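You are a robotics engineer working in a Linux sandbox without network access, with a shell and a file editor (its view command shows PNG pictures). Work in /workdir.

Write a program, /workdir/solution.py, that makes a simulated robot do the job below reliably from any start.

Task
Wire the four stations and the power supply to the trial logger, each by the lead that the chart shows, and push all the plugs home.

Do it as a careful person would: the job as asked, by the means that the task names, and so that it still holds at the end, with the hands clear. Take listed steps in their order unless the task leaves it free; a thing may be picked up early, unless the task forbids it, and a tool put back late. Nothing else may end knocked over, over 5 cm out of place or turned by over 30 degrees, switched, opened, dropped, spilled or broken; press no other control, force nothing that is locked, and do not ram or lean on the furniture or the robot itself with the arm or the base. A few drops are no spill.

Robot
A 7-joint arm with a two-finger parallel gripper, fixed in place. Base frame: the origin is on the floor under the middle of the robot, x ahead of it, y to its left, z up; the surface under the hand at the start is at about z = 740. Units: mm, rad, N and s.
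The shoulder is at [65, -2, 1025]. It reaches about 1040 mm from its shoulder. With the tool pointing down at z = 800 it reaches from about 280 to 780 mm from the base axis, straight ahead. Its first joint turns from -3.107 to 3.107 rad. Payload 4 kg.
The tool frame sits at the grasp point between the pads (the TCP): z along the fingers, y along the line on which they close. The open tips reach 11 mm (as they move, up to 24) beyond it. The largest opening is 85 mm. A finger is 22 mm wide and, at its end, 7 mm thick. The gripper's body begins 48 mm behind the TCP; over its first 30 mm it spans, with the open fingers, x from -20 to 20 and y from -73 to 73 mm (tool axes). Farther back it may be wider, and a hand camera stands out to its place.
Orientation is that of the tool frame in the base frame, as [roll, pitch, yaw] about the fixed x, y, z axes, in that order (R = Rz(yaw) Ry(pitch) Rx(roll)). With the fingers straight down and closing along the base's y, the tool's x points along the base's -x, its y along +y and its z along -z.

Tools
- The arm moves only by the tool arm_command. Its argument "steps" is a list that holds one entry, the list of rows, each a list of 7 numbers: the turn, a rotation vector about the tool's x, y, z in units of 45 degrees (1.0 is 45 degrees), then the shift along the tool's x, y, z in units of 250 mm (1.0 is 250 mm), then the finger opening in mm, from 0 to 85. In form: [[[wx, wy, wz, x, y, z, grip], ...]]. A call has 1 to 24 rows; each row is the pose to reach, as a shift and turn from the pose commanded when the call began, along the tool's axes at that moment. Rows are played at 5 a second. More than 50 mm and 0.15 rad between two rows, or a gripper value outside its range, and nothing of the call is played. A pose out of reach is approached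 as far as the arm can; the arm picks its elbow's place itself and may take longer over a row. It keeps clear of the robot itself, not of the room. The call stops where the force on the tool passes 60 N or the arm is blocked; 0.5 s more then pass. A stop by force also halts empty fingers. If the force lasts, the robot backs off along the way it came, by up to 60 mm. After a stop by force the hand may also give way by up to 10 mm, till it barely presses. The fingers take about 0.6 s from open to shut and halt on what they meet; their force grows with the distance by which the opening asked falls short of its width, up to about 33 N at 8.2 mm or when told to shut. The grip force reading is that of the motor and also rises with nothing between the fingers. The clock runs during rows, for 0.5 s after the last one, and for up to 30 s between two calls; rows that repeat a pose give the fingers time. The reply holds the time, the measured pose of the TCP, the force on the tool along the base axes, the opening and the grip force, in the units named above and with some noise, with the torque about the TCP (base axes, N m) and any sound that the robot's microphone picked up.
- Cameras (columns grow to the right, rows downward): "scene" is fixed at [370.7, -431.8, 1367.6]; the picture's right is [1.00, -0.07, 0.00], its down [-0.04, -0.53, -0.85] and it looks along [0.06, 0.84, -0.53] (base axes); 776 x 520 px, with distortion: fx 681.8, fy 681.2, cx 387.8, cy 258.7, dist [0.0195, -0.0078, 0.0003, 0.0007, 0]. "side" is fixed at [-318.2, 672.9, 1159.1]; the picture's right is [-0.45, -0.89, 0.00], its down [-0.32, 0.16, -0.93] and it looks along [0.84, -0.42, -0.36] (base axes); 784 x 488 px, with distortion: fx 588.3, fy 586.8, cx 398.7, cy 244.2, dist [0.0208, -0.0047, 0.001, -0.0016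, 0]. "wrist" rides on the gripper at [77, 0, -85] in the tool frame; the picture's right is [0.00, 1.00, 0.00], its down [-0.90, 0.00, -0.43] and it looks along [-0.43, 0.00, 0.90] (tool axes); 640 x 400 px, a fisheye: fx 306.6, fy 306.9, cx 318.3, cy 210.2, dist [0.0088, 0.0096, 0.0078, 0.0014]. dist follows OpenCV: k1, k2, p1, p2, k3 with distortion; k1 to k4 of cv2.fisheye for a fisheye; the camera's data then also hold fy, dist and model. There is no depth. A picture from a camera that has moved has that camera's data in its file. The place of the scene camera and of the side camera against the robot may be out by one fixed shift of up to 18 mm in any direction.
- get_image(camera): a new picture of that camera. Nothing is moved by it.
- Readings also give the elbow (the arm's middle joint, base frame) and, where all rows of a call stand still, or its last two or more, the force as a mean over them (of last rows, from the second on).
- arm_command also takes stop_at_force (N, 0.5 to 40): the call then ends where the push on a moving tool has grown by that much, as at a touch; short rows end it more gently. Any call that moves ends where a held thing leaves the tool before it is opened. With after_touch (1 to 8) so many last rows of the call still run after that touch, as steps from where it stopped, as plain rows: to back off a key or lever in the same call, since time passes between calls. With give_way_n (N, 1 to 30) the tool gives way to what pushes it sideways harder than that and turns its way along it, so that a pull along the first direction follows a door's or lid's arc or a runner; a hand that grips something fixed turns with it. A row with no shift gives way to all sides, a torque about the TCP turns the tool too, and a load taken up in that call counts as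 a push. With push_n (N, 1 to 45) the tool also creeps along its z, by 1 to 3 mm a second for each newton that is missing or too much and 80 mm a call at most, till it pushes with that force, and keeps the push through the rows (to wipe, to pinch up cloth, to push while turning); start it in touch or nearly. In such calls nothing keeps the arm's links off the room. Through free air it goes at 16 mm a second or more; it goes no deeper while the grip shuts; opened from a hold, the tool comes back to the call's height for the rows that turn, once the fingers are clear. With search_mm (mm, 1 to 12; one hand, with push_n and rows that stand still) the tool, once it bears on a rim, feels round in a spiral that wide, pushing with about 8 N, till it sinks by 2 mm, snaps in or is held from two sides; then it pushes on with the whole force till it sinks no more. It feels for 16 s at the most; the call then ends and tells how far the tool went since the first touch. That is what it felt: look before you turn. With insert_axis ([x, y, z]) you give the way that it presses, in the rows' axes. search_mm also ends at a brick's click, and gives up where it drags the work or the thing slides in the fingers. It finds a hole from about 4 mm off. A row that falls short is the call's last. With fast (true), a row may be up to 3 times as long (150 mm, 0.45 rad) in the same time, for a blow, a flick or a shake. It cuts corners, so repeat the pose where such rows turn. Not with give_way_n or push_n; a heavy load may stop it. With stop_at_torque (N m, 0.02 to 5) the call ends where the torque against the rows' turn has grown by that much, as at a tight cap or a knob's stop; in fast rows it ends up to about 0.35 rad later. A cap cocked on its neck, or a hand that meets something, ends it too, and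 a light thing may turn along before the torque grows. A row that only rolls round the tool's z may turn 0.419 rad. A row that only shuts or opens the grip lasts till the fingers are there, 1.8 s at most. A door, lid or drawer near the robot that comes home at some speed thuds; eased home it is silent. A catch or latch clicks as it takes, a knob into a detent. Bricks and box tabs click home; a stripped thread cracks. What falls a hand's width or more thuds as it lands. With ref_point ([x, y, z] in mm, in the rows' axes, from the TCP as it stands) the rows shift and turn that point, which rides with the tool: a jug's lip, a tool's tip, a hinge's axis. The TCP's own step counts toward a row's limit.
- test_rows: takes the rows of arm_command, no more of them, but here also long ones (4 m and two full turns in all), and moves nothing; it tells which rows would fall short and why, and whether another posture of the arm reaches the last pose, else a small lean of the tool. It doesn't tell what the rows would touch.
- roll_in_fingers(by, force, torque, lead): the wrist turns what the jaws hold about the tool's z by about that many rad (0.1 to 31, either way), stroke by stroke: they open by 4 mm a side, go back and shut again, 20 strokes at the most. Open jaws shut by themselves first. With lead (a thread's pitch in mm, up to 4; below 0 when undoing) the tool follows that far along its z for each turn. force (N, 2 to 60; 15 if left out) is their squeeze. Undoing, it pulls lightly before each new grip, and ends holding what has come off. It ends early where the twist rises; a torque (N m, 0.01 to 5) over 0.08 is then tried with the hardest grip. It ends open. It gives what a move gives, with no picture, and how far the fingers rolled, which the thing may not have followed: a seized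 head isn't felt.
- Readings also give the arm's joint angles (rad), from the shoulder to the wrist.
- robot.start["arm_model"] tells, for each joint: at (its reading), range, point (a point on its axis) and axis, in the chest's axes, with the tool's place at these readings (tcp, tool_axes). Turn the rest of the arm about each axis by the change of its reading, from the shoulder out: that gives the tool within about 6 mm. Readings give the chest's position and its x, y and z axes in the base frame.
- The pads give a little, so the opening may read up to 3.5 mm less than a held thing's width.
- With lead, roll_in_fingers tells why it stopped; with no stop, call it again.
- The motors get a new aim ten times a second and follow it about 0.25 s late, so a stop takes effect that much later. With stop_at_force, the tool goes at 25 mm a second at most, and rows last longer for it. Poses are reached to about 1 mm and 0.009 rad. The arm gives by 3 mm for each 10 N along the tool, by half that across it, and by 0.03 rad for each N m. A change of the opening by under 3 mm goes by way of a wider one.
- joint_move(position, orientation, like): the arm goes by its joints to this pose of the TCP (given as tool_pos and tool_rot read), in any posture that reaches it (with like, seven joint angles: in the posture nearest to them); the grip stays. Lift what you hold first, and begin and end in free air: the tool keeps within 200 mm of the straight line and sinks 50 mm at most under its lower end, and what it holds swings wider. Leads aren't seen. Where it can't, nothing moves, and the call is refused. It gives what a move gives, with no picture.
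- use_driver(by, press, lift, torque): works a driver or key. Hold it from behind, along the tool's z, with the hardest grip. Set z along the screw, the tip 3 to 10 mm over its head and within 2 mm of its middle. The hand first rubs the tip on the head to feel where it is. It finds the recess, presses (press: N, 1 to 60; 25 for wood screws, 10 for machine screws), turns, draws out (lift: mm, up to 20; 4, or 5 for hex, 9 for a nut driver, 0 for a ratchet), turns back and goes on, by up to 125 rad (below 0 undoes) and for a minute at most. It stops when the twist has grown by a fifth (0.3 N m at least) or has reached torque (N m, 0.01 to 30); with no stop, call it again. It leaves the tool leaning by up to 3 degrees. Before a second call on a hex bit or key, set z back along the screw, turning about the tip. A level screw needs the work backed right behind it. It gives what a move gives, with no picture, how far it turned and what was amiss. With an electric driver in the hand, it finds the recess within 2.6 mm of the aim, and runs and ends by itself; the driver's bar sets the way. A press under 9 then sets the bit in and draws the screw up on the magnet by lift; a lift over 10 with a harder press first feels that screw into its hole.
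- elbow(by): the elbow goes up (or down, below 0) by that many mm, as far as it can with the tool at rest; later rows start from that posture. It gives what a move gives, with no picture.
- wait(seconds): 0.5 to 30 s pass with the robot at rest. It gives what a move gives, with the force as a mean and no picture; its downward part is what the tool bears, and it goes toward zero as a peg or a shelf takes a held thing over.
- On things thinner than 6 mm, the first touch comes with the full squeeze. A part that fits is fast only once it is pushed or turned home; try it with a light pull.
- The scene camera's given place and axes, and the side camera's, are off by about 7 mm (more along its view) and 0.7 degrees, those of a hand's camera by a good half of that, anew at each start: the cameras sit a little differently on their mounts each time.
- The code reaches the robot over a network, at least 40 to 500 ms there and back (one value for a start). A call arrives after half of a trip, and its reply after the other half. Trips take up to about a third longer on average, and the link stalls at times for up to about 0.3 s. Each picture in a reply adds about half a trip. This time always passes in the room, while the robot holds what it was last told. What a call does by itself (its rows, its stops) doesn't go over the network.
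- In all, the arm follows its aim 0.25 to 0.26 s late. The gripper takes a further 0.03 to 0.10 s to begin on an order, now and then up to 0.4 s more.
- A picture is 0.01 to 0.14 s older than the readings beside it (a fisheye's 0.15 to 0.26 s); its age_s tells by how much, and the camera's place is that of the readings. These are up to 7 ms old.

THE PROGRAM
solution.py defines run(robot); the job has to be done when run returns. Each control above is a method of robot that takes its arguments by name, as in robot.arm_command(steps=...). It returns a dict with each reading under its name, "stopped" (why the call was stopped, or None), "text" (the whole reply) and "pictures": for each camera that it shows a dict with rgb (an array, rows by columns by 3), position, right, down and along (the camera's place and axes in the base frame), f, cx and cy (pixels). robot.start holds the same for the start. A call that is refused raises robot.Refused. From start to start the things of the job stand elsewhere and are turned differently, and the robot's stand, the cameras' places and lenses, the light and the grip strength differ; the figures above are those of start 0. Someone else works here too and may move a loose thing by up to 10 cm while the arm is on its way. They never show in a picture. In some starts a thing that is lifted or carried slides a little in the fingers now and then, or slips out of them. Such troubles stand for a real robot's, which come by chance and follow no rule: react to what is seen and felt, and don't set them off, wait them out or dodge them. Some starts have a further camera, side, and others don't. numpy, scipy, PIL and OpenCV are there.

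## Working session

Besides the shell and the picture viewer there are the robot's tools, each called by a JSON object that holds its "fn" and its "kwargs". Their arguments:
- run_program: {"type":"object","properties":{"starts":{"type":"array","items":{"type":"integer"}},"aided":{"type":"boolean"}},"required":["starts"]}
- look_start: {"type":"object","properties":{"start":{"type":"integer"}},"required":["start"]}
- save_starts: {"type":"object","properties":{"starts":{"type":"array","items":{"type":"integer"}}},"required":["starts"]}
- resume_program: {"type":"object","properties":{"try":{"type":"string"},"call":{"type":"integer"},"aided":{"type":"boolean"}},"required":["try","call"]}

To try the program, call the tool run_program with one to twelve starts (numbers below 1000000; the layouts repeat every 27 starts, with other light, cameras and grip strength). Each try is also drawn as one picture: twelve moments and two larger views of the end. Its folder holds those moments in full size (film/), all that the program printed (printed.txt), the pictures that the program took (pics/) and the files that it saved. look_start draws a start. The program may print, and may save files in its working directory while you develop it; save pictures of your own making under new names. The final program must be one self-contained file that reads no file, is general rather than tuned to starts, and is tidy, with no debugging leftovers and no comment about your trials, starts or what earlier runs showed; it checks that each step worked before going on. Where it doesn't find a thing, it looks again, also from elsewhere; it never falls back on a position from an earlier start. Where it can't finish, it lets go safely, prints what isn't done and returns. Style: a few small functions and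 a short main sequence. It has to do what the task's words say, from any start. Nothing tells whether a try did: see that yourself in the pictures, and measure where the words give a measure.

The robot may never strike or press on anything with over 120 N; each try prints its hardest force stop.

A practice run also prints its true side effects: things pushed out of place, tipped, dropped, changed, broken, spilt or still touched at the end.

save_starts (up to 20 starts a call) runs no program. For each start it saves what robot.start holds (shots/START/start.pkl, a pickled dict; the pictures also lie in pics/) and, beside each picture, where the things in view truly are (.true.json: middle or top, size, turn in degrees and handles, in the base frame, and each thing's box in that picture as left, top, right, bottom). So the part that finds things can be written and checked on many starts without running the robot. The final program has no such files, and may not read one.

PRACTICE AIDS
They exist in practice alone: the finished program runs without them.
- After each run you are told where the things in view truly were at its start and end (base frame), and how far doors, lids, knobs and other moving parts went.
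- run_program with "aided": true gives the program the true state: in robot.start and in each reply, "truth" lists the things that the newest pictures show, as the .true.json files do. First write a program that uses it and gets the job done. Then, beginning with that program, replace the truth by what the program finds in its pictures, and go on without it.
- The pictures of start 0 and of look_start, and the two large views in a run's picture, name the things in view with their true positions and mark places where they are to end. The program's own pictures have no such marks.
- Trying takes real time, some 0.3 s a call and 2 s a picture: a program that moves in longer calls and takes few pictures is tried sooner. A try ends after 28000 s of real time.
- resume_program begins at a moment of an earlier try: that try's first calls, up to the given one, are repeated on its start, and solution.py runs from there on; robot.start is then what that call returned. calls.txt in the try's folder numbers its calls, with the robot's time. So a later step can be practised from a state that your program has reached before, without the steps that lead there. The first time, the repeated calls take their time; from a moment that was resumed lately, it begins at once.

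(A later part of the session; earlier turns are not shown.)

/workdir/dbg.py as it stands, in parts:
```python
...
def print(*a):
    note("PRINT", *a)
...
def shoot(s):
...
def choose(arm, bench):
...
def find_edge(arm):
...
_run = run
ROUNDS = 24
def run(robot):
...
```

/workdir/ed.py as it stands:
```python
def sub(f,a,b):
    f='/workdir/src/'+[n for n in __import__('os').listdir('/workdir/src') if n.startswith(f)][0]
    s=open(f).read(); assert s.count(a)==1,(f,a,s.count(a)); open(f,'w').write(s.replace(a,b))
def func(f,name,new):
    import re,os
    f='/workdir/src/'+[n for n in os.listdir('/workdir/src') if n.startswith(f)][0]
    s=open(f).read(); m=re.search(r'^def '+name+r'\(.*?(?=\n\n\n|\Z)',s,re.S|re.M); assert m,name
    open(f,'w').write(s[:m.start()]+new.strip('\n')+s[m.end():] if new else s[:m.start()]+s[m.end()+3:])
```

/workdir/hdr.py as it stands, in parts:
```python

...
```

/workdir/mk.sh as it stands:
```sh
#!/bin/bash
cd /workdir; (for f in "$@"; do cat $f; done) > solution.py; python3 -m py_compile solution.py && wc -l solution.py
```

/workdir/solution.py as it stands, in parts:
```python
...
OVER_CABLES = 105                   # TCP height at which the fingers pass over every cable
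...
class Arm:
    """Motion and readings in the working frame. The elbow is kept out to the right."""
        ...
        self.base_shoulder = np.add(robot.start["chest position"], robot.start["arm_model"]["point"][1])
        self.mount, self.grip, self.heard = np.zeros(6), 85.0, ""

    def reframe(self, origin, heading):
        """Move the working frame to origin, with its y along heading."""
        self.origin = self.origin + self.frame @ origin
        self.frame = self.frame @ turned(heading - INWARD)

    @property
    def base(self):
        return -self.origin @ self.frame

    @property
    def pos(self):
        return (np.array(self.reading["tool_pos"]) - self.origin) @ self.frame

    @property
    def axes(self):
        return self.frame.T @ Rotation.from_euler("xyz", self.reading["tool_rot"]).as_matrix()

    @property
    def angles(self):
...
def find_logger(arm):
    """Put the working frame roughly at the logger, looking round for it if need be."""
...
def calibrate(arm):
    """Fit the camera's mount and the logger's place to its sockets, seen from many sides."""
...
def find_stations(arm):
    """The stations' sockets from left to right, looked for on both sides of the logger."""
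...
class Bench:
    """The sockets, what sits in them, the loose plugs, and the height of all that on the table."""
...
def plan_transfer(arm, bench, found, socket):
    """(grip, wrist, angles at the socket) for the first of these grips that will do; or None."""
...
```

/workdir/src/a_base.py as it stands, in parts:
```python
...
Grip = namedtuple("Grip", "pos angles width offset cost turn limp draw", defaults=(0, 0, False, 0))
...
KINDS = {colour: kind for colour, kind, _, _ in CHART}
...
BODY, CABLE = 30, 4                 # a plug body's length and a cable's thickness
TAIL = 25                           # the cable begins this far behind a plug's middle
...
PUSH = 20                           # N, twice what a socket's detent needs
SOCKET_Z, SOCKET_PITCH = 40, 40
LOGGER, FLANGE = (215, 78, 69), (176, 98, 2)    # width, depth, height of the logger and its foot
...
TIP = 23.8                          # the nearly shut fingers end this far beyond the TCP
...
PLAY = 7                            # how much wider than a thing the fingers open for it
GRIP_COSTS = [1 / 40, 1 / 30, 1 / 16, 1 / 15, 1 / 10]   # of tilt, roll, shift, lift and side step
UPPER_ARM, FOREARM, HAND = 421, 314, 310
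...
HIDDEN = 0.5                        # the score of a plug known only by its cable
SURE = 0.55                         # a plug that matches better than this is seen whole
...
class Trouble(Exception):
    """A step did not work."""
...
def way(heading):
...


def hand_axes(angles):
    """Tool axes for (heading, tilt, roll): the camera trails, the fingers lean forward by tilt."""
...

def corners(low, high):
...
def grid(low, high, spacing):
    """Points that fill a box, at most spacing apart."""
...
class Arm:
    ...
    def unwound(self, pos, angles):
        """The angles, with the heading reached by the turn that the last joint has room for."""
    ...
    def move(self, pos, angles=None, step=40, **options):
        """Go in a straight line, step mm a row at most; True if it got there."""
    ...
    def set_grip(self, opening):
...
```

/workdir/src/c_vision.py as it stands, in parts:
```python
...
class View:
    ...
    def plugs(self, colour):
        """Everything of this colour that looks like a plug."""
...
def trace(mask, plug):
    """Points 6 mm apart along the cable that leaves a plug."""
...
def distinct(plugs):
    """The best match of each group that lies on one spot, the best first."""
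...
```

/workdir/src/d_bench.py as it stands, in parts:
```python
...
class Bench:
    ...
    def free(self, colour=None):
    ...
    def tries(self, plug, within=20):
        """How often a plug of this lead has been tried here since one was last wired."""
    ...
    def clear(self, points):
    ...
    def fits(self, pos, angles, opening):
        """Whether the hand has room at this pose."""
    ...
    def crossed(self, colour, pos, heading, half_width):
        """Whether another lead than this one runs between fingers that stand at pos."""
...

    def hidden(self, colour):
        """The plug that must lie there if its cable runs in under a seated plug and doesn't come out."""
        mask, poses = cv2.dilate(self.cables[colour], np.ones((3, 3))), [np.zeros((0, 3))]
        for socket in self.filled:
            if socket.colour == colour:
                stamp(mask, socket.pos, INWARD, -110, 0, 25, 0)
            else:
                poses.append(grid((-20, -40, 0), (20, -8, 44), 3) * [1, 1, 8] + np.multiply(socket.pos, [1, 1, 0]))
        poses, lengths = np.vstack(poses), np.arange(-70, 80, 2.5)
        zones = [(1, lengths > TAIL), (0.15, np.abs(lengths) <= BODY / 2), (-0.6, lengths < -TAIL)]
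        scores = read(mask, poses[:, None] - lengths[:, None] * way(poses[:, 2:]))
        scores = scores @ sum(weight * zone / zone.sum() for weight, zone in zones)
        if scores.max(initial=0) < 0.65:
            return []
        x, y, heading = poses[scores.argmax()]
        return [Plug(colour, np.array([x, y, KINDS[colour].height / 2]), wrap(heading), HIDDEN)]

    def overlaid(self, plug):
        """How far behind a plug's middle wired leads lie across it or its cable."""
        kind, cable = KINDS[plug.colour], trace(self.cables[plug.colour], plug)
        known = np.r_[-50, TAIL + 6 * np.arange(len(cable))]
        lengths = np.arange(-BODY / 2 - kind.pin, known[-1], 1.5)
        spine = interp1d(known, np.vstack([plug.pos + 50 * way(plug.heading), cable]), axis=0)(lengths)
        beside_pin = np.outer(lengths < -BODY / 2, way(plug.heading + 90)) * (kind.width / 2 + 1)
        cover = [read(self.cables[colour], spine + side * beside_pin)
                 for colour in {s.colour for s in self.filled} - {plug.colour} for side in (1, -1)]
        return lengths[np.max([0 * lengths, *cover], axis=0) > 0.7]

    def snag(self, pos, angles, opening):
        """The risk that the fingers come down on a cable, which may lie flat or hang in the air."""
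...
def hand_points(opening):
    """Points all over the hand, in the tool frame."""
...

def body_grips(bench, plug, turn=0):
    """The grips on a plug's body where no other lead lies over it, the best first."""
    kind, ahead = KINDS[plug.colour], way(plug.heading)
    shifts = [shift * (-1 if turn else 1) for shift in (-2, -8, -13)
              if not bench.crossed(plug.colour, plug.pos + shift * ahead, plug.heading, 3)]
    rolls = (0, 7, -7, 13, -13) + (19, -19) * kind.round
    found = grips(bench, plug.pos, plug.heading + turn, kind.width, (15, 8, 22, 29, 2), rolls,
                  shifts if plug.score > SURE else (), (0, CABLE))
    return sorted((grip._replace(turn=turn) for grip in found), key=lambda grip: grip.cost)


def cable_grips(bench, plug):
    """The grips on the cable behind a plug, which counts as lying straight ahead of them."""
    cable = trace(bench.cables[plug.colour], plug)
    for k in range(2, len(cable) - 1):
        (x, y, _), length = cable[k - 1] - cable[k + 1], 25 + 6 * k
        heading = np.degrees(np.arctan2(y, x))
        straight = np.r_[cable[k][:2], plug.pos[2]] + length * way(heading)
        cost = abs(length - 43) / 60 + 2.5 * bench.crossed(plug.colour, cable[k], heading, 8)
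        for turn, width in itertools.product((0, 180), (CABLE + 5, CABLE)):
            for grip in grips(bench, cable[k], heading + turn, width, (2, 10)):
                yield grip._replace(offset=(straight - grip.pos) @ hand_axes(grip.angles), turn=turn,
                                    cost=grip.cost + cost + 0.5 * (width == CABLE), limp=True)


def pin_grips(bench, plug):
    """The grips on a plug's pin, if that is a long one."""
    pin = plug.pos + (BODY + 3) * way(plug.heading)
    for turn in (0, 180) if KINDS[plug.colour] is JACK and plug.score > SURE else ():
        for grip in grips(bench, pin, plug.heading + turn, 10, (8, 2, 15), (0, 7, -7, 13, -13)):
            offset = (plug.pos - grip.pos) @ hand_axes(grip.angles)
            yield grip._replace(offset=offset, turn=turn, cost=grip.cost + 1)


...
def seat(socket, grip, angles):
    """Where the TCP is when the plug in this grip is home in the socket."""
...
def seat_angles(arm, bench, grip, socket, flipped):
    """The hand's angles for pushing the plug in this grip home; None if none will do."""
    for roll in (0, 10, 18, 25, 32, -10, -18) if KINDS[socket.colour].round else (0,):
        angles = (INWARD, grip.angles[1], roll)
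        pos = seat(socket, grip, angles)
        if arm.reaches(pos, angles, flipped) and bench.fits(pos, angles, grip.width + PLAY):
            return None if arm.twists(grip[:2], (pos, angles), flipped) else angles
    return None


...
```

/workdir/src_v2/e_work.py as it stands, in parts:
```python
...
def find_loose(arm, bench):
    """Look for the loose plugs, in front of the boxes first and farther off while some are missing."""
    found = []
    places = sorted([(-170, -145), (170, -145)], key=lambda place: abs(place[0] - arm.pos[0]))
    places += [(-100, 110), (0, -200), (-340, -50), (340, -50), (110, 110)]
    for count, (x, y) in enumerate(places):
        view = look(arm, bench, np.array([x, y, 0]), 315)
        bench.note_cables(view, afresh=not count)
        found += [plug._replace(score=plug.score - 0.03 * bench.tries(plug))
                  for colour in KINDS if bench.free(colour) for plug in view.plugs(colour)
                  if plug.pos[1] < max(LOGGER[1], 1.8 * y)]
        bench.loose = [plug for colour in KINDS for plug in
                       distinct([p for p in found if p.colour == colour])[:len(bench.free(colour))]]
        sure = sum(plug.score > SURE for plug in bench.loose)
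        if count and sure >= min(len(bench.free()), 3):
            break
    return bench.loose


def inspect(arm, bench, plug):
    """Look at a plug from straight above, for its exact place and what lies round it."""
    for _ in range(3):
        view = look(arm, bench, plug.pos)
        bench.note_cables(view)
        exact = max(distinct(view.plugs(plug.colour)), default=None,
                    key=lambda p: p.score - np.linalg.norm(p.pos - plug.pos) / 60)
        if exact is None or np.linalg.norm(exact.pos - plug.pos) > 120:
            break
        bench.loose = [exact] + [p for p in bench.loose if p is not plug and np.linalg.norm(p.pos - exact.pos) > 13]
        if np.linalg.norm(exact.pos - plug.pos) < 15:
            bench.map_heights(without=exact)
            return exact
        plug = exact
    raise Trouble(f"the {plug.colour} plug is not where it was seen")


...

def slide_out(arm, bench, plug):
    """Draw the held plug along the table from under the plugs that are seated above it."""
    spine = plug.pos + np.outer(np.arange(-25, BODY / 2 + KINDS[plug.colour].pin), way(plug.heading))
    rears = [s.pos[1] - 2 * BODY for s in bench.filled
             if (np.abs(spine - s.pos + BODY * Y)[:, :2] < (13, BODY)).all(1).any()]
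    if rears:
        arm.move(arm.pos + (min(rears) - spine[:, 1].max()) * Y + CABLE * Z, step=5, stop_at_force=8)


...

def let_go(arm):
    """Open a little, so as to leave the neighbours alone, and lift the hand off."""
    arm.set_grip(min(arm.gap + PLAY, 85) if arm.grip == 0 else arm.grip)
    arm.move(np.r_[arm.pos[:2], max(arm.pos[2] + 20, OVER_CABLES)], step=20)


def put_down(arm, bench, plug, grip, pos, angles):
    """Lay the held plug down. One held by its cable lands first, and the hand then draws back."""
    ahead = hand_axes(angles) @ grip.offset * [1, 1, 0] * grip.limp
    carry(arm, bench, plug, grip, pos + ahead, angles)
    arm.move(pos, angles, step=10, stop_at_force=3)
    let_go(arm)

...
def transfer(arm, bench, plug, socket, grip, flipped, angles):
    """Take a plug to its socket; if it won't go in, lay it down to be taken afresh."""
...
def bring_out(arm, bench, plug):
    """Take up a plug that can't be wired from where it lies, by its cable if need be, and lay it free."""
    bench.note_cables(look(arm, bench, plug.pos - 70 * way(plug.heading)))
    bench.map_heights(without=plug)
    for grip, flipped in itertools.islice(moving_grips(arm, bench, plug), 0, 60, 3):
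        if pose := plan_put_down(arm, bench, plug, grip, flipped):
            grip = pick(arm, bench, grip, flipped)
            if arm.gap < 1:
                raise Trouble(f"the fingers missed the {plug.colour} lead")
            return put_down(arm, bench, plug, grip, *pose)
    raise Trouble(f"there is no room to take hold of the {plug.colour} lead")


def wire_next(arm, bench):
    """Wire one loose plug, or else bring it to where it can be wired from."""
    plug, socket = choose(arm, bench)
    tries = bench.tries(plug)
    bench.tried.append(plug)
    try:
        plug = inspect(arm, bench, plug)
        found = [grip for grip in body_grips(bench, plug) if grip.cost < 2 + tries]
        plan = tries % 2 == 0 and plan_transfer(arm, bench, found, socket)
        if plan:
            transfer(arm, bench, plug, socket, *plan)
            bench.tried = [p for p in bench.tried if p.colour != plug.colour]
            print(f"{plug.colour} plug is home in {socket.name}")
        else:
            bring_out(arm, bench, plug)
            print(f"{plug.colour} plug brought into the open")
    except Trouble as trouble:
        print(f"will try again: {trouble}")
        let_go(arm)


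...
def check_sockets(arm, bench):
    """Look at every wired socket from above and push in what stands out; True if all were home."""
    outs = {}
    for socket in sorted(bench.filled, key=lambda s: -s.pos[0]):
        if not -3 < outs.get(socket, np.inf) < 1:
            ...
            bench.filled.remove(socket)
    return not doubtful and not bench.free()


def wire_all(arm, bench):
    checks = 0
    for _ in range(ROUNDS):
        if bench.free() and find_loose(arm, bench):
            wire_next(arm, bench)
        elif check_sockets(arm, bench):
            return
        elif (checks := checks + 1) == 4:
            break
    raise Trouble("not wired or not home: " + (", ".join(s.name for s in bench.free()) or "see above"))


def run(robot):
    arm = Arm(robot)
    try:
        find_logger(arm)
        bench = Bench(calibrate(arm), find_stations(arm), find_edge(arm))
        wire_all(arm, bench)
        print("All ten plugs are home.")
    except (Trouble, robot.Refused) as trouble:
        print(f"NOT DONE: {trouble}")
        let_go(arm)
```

```bash
cd /workdir; cat > /tmp/e4.py <<'EOF'
import sys; sys.path.insert(0,'/workdir')
from ed import *
sub('d','''    def hidden(self, colour):''','''    def candidates(self, colour, seen):
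        """The best of these plugs first; a lead's last plug is sought by its cable if none is any good."""
        seen = [plug for plug in seen if plug.colour == colour]
        lost = len(self.free(colour)) == 1 and all(plug.score < HIDDEN for plug in seen)
        return distinct(seen + (self.hidden(colour) if lost else []))

    def hidden(self, colour):''')
sub('e','''        bench.loose = [plug for colour in KINDS for plug in
                       distinct([p for p in found if p.colour == colour])[:len(bench.free(colour))]]
''','''        bench.loose = [plug for colour in KINDS
                       for plug in bench.candidates(colour, found)[:len(bench.free(colour))]]
''')
sub('e','max(distinct(view.plugs(plug.colour)), default=None,','max(bench.candidates(plug.colour, view.plugs(plug.colour)), default=None,')
func('d','body_grips','''
def from_under(grip, plug, length, overlaid):
    """A grip this far behind the plug's middle, allowing for the wired leads that lie across."""
    ahead, behind = overlaid[overlaid < length], overlaid[overlaid >= length]
    draw = ahead.max() + BODY / 2 + KINDS[plug.colour].pin + 8 if len(ahead) else 0
    return grip._replace(draw=draw, cost=grip.cost + draw / 200 + 2.5 * any(behind < length + 40))


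def body_grips(bench, plug, turn=0):
    """The grips on a plug's body where no other lead lies over it, the best first."""
    kind, overlaid, found = KINDS[plug.colour], bench.overlaid(plug), []
    rolls = (0, 7, -7, 13, -13) + (19, -19) * kind.round
    for length in (2, 8, 13) if plug.score > SURE else ():
        point = plug.pos - length * way(plug.heading)
        if not bench.crossed(plug.colour, point, plug.heading, 3):
            for grip in grips(bench, point, plug.heading + turn, kind.width, (15, 8, 22, 29, 2), rolls, (0, CABLE)):
                grip = grip._replace(offset=(plug.pos - grip.pos) @ hand_axes(grip.angles), turn=turn,
                                     cost=grip.cost + (length - 2) / 16)
                found.append(from_under(grip, plug, length, overlaid))
    return sorted(found, key=lambda grip: grip.cost)
''')
func('d','grips','''
def grips(bench, point, heading, width, tilts, rolls=(0,), lifts=(0,)):
    """The grips with room for the hand on a thing that lies at point; the first choices cost least."""
    opening = width + PLAY
    tips = corners((-11, -opening / 2 - 7, TIP), (11, opening / 2 + 7, TIP))
    for tilt, roll in itertools.product(tilts, rolls):
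        angles = np.array([heading, tilt, roll], float)
        axes = hand_axes(angles)
        for lift, side in itertools.product(lifts, (0, 2, -2)):
            depth = TIP + (0.8 + lift - point[2] - (tips @ axes[2]).min()) / axes[2, 2]
            pos = point + axes @ [0, side, depth - TIP]
            if depth > -1.3 and bench.fits(pos, angles, opening):
                cost = np.abs([tilt - tilts[0], roll, lift, side]) @ GRIP_COSTS
                cost += 4 * bench.snag(pos, angles, opening)
                cost += 1.5 * sum(np.linalg.norm(pos - earlier) < 4.5 for earlier in bench.gripped)
                yield Grip(pos, angles, width, (point - pos) @ axes, cost)
''')
sub('a','GRIP_COSTS = [1 / 40, 1 / 30, 1 / 16, 1 / 15, 1 / 10]   # of tilt, roll, shift, lift and side step','GRIP_COSTS = [1 / 40, 1 / 30, 1 / 15, 1 / 10]   # of tilt, roll, lift and side step')
func('d','cable_grips','''
def cable_grips(bench, plug):
    """The grips on the cable behind a plug, which counts as lying straight ahead of them."""
    cable, overlaid = trace(bench.cables[plug.colour], plug), bench.overlaid(plug)
    for k in range(2, len(cable) - 1):
        (x, y, _), length = cable[k - 1] - cable[k + 1], TAIL + 6 * k
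        heading = np.degrees(np.arctan2(y, x))
        straight = np.r_[cable[k][:2], plug.pos[2]] + length * way(heading)
        cost = abs(length - 43) / 60 + 2.5 * bench.crossed(plug.colour, cable[k], heading, 8)
        for turn, width in itertools.product((0, 180), (CABLE + 5, CABLE)):
            for grip in grips(bench, cable[k], heading + turn, width, (2, 10)):
                grip = grip._replace(offset=(straight - grip.pos) @ hand_axes(grip.angles), turn=turn,
                                     cost=grip.cost + cost + 0.5 * (width == CABLE), limp=True)
                yield from_under(grip, plug, length, overlaid)
''')
sub('d','''            yield grip._replace(offset=offset, turn=turn, cost=grip.cost + 1)''','''            grip = grip._replace(offset=offset, turn=turn, cost=grip.cost + 1)
            yield from_under(grip, plug, -BODY, overlaid)''')
sub('d','''    pin = plug.pos + (BODY + 3) * way(plug.heading)
''','''    pin, overlaid = plug.pos + (BODY + 3) * way(plug.heading), bench.overlaid(plug)
''')
func('e','slide_out','''
def draw_out(arm, bench, plug, grip):
    """Draw the held plug along the table from under seated plugs and wired leads."""
    spine = plug.pos + np.outer(np.arange(-TAIL, BODY / 2 + KINDS[plug.colour].pin), way(plug.heading))
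    rears = [s.pos[1] - 2 * BODY for s in bench.filled
             if (np.abs(spine - s.pos + BODY * Y)[:, :2] < (13, BODY)).all(1).any()]
    if grip.draw:
        arm.move(arm.pos + grip.draw * (Z / 3 - way(grip.angles[0] + grip.turn)), step=5, stop_at_force=TUG)
    elif rears:
        arm.move(arm.pos + (min(rears) - spine[:, 1].max()) * Y + CABLE * Z, step=5, stop_at_force=TUG)
''')
EOF
python3 /tmp/e4.py; grep -n "slide_out\|def carry" src/*.py
```

```text
src/e_work.py:108:def carry(arm, bench, plug, grip, pos, angles):
src/e_work.py:115:    slide_out(arm, bench, plug)
```

```bash
cd /workdir; cat > /tmp/e5.py <<'EOF'
import sys; sys.path.insert(0,'/workdir')
from ed import *
func('e','draw_out','''
def draw_out(arm, grip):
    """Draw the held plug back, and a little away from the boxes, from under what is wired."""
    back = -way(grip.angles[0] + grip.turn)
    aside = min(grip.draw, 25) * (back[1] * back - Y)
    if grip.draw:
        arm.move(arm.pos + grip.draw * (back + Z / 4) + aside, step=5, stop_at_force=TUG)
''')
sub('d','''        return lengths[np.max([0 * lengths, *cover], axis=0) > 0.7]''','''        cover += [(np.abs(spine - s.pos + BODY * Y)[:, :2] < (13, BODY)).all(1) for s in self.filled]
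        return lengths[np.max([0 * lengths, *cover], axis=0) > 0.7]''')
sub('d','wired leads lie across it or its cable.','wired leads and their plugs lie across it or its cable.')
sub('a','''SOCKET_Z, SOCKET_PITCH''','''TUG = 6                             # N, too little to pull a plug out of its socket
SOCKET_Z, SOCKET_PITCH''')
func('e','go','''
def go(arm, bench, pos, angles, lowest, load=np.zeros((0, 3)), **options):
    """Go up to the lowest free height and across to above pos; load are held points in the tool frame."""
    points = np.vstack([hand_points(5 * round(arm.gap / 5 + 0.5)), load])
    turn, shares = arm.unwound(pos, angles) - arm.angles, np.linspace(0, 1, 40)
    for height in np.arange(lowest, lowest + 250, 10):
        start, end = (np.r_[p[:2], max(p[2], height)] for p in (arm.pos, pos))
        if all(bench.clear(start + s * (end - start) + points @ hand_axes(arm.angles + s * turn).T - 6 * Z)
               for s in shares):
            break
    if not ((start[2] < arm.pos[2] + 2 or arm.move(start, **options)) and arm.move(end, angles, **options)):
        raise Trouble("the hand was stopped on its way")
''')
func('e','carry','''
def carry(arm, bench, plug, grip, pos, angles):
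    """Take the held plug, low, to above a pose of the hand; if it is held back, lay it down again."""
    front = BODY / 2 + KINDS[plug.colour].pin
    if grip.limp:       # it may droop or hang
        load = way(np.arange(0, 181, 15))[:, [0, 2, 1]] * min(abs(grip.offset[0]) + front, 160) + TIP * Z
    else:
        load = grid((-TAIL, -8, -7), (front, 8, -7), 8) @ hand_axes((grip.turn, grip.angles[1], 0)) + grip.offset
    start, start_angles = arm.pos, arm.angles
    try:
        go(arm, bench, pos, angles, max(pos[2], grip.pos[2]) + 22, load,
           stop_at_force=min(TUG + 2 * bench.tries(plug, np.inf), PUSH))
    except Trouble:
        if arm.gap < 1:
            raise Trouble(f"the {plug.colour} lead slipped out of the fingers") from None
        arm.move(np.r_[start[:2], arm.pos[2]], start_angles, stop_at_force=PUSH)
        arm.move(np.r_[start[:2], grip.pos[2]], step=10, stop_at_force=3)
        raise Trouble(f"the {plug.colour} lead is caught on something") from None
''')
sub('e','''    pos = seat(socket, grip, angles)
    front =''','''    draw_out(arm, grip)
    pos = seat(socket, grip, angles)
    front =''')
sub('e','''            return put_down(arm, bench, plug, grip, *pose)''','''            draw_out(arm, grip)
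            return put_down(arm, bench, plug, grip, *pose)''')
EOF
python3 /tmp/e5.py; timeout 550 python3 t11.py 017_264:44 017_264:56 015_200:23 017_254:22 017_255:25 017_244:34 017_249:34 017_244:19 015_208:33
```

```text
017_264:44 trace 36  body [30.6 22.   0. ] [-1.9 -0.  22.3] 3.6 pinch [27.  2.  0.] L-43 w9 0.9 0.5s 3.2s
017_264:56 trace 36  body [-11.3  15.    0. ] [-7.7  0.  26.5] 1.8 pinch [-6.1  2.   0. ] L-43 w9 0.7 0.4s 2.7s
015_200:23 trace 36  body [-171.3   15.    -7. ] [-12.6   0.   27.1] 2.0 pinch [-171.9    2.     0. ] L-43 w9 0.6 0.2s 1.3s
017_254:22 trace 36  pinch [6.6 2.  0. ] L55 w9 0.8 0.2s 1.4s
017_255:25 trace 36  body [163.4  15.    7. ] [-1.9  0.  24.3] 3.7 pinch [173.2   2.    0. ] L-55 w9 1.0 0.2s 1.6s
017_244:34 trace 36  body [87.9 15.   7. ] [-7.7 -0.  24.6] 1.6 pinch [87.9 15.   7. ] L-8 w14 1.6 0.2s 1.6s
017_249:34 trace 36  body [150.4  15.    7. ] [-12.6   0.   25.9] 1.2 pinch [152.9   2.    0. ] L-43 w9 0.6 0.4s 2.1s
017_244:19 trace 36  body [-162.   15.    7.] [-1.9 -0.  23. ] 3.3 pinch [167.8  10.    0. ] L-90 w9 1.6 0.4s 2.7s
015_208:33 trace 36  body [-165.5   15.     7. ] [-1.9  0.  24.3] 3.5 pinch [-170.6    2.     0. ] L-79 w9 1.3 0.4s 2.5s
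```

View /workdir/view/a.png

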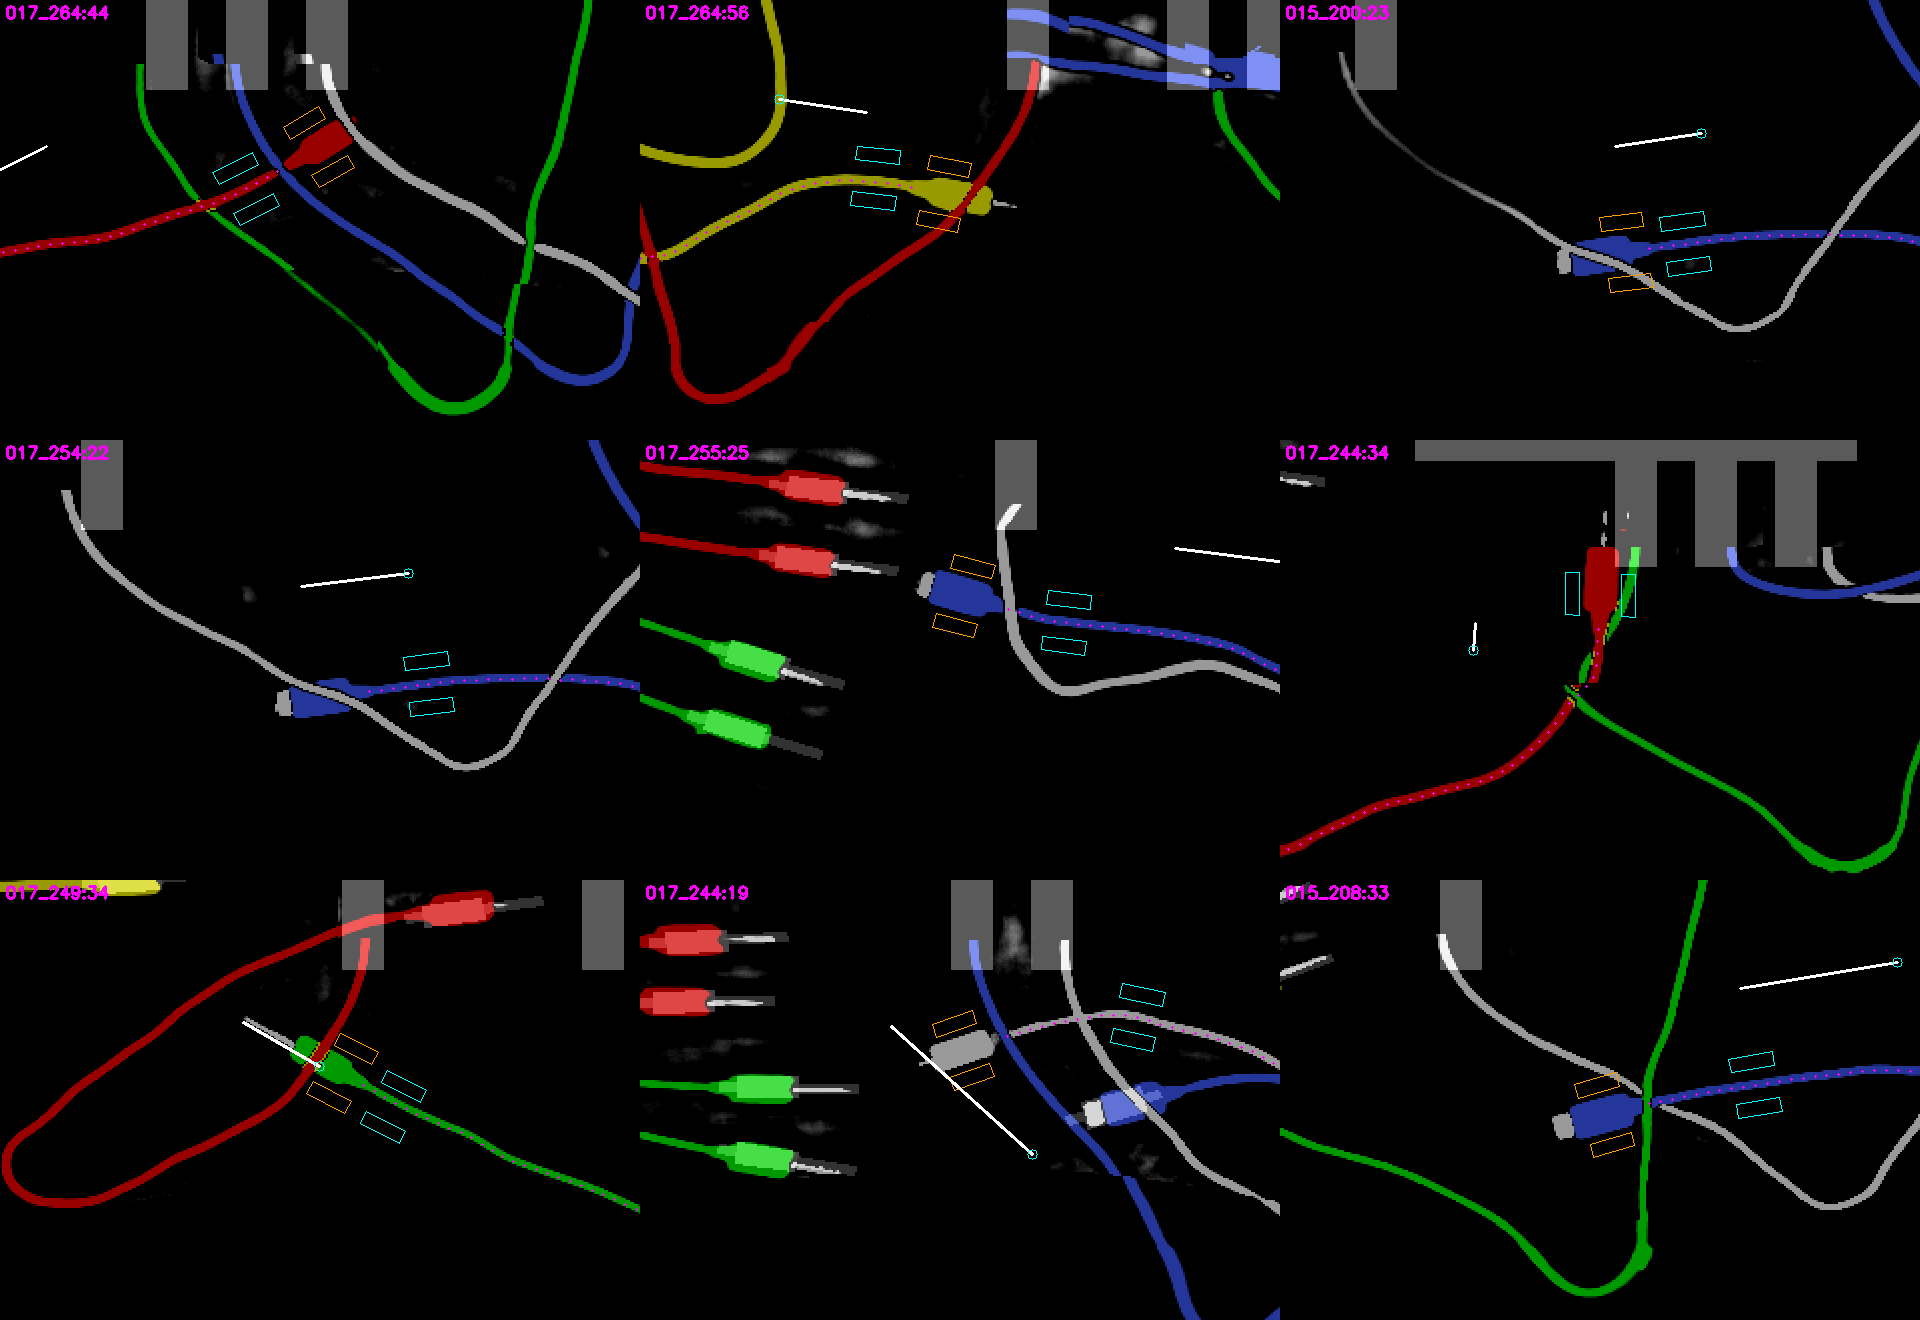

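```bash
cd /workdir; cat > /tmp/e6.py <<'EOF'
import sys; sys.path.insert(0,'/workdir')
from ed import *
sub('a','TUG = 6 ','TUG = 5 ')
sub('d','''    ahead, behind = overlaid[overlaid < length], overlaid[overlaid >= length]
''','''    ahead, caught = overlaid[overlaid < length], any((overlaid > length - 14) & (overlaid < length + 40))
''')
sub('d','2.5 * any(behind < length + 40)','2.5 * caught')
EOF
python3 /tmp/e6.py; python3 res.py runs/017_start264 715; cat > x5.py <<'EOF'
def main(arm, bench):
    arm.grip = 21.0
    arm.shoot()
    F = lambda: np.array(arm.reading["ft_force"]) @ arm.frame
    arm.move(arm.pos + 10 * Z); arm.shoot()
    arm.move(arm.pos - 25 * Y); arm.shoot()
    arm.set_grip(60); arm.shoot()
    arm.move(arm.pos + 60 * Z, stop_at_force=4); arm.shoot()
    arm.set_grip(85); arm.shoot()
EOF
./mk.sh src/*.py dbg.py hdr.py x5.py
```

```text
['POWER', 'READER', 'DATA', 'DC IN', 'FORCE', 'CH 3', 'TOUCH', 'CH 1', 'ROTARY', 'CH 2']
293 713.9 s arm_command
294 714.9 s arm_command
295 716.4 s arm_command

1194 solution.py
```

{"fn": "resume_program", "kwargs": {"try": "017_start264", "call": 294}}

```text
start 264: the program ran to its end; ended at 749 s after 11 calls; force stops 0; side effects: none; picture: runs/018_start264/film.png
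truly, at the start (base frame, mm): red lead middle [319.0, 406.0, 743.0]; red plug middle [421.0, 287.0, 747.0], turned -134.0 degrees; red plug middle [449.0, 310.0, 747.0], turned -131.0 degrees; yellow lead middle [446.0, 468.0, 742.0]; yellow plug middle [577.0, 426.0, 747.0], turned -131.0 degrees; yellow plug middle [600.0, 454.0, 747.0], turned -131.0 degrees; green lead middle [229.0, 454.0, 743.0]; green plug middle [305.0, 311.0, 747.0], turned -146.0 degrees; green plug middle [317.0, 328.0, 747.0], turned -154.0 degrees; blue lead middle [661.0, 38.0, 742.0]; blue plug middle [518.0, 79.0, 746.0], turned 67.0 degrees; blue plug middle [532.0, 113.0, 746.0], turned 67.0 degrees; white lead middle [733.0, 81.0, 742.0]; white plug middle [609.0, 163.0, 747.0], turned 50.0 degrees; white plug middle [632.0, 190.0, 747.0], turned 50.0 degrees
truly, at the end (base frame, mm): red lead middle [313.0, 350.0, 743.0]; red plug middle [455.0, 291.0, 747.0], turned -133.0 degrees; red plug middle [454.0, 314.0, 747.0], turned -124.0 degrees; yellow lead middle [446.0, 468.0, 742.0]; yellow plug middle [577.0, 426.0, 747.0], turned -131.0 degrees; yellow plug middle [600.0, 454.0, 747.0], turned -131.0 degrees; green lead middle [459.0, 218.0, 750.0]; green plug middle [701.0, 206.0, 780.0], turned -45.0 degrees; green plug middle [387.0, 328.0, 747.0], turned -107.0 degrees; blue lead middle [687.0, -21.0, 749.0]; blue plug middle [541.0, 61.0, 746.0], turned 48.0 degrees; blue plug middle [765.0, 128.0, 780.0], turned -45.0 degrees; white lead middle [800.0, -68.0, 749.0]; white plug middle [739.0, 69.0, 747.0], turned 22.0 degrees; white plug middle [836.0, 58.0, 780.0], turned -45.0 degrees
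```

```bash
cd /workdir; cat > /tmp/e7.py <<'EOF'
import sys; sys.path.insert(0,'/workdir')
from ed import *
sub('a','''    @property
    def gap(self):''','''    @property
    def force(self):
        return np.array(self.reading["ft_force"]) @ self.frame

    @property
    def gap(self):''')
func('e','let_go','''
def let_go(arm):
    """Open a little, so as to leave the neighbours alone, and lift the hand off."""
    arm.set_grip(min(arm.gap + PLAY, 85) if arm.grip == 0 else arm.grip)
    height = max(arm.pos[2] + 20, OVER_CABLES)
    for force in (TUG, TUG, TUG, TUG, PUSH):
        if arm.move(np.r_[arm.pos[:2], height], step=10, stop_at_force=force) and abs(arm.force).max() < TUG:
            return
        pull = arm.force * [1, 1, 0]    # a cable that hangs on a finger drops off once it is slack
        arm.move(arm.pos + 25 * pull / max(np.linalg.norm(pull), 2), step=10, stop_at_force=TUG)
        height += 10
''')
func('e','wire_next','''
def wire_next(arm, bench):
    """Wire one loose plug, or else bring it to where it can be wired from."""
    plug, socket = choose(arm, bench)
    tries = bench.tries(plug)
    bench.tried.append(plug)
    plug = inspect(arm, bench, plug)
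    found = [grip for grip in body_grips(bench, plug) if grip.cost < 2 + tries]
    plan = tries % 2 == 0 and plan_transfer(arm, bench, found, socket)
    if plan:
        transfer(arm, bench, plug, socket, *plan)
        bench.tried = [p for p in bench.tried if p.colour != plug.colour]
        print(f"{plug.colour} plug is home in {socket.name}")
    else:
        bring_out(arm, bench, plug)
        print(f"{plug.colour} plug brought into the open")
''')
func('e','wire_all','''
def wire_all(arm, bench):
    """Wire and check, trying again what goes wrong; returns the sockets that are not done."""
    undone, checks = bench.sockets, 0
    for _ in range(ROUNDS):
        try:
            if bench.free() and find_loose(arm, bench):
                wire_next(arm, bench)
            else:
                undone, checks = check_sockets(arm, bench), checks + 1
                if not undone or checks == 4:
                    return undone
        except (Trouble, arm.robot.Refused) as trouble:
            print(f"will try again: {trouble}")
            let_go(arm)
    return check_sockets(arm, bench)
''')
sub('e','''    return not doubtful and not bench.free()''','''    return [s for s in bench.sockets if s in doubtful or s not in bench.filled]''')
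sub('e','push in what stands out; True if all were home.','push in what stands out; returns those not seen home.')
func('e','run','''
def run(robot):
    arm = Arm(robot)
    try:
        find_logger(arm)
        bench = Bench(calibrate(arm), find_stations(arm), find_edge(arm))
        if undone := wire_all(arm, bench):
            raise Trouble("no plug is seen home in " + ", ".join(socket.name for socket in undone))
        print("All ten plugs are home.")
    except (Trouble, robot.Refused) as trouble:
        print(f"NOT DONE: {trouble}")
        let_go(arm)
''')
sub('e','''    undone, checks = bench.sockets, 0
''','''    checks = 0
''')
EOF
python3 /tmp/e7.py; echo >> src/e_work.py; sed -i 's/^ROUNDS = 24/ROUNDS = 28/' dbg.py; ./mk.sh src/*.py dbg.py; python3 -m pyflakes solution.py 2>/dev/null | head; timeout 500 python3 t4.py 3 12 | tail -20
```

```text
1190 solution.py
3 27s  wP wl bR bl gF~r10 gl~ rT~[8,-19] **rC(-75,-8,-68) yl~ **yR(-203,48,16)
12 24s  wP wl[15,13] bR bl gF~ rl~ rT~[8,-19] gl~ yl~ yR~[15,-7]
```

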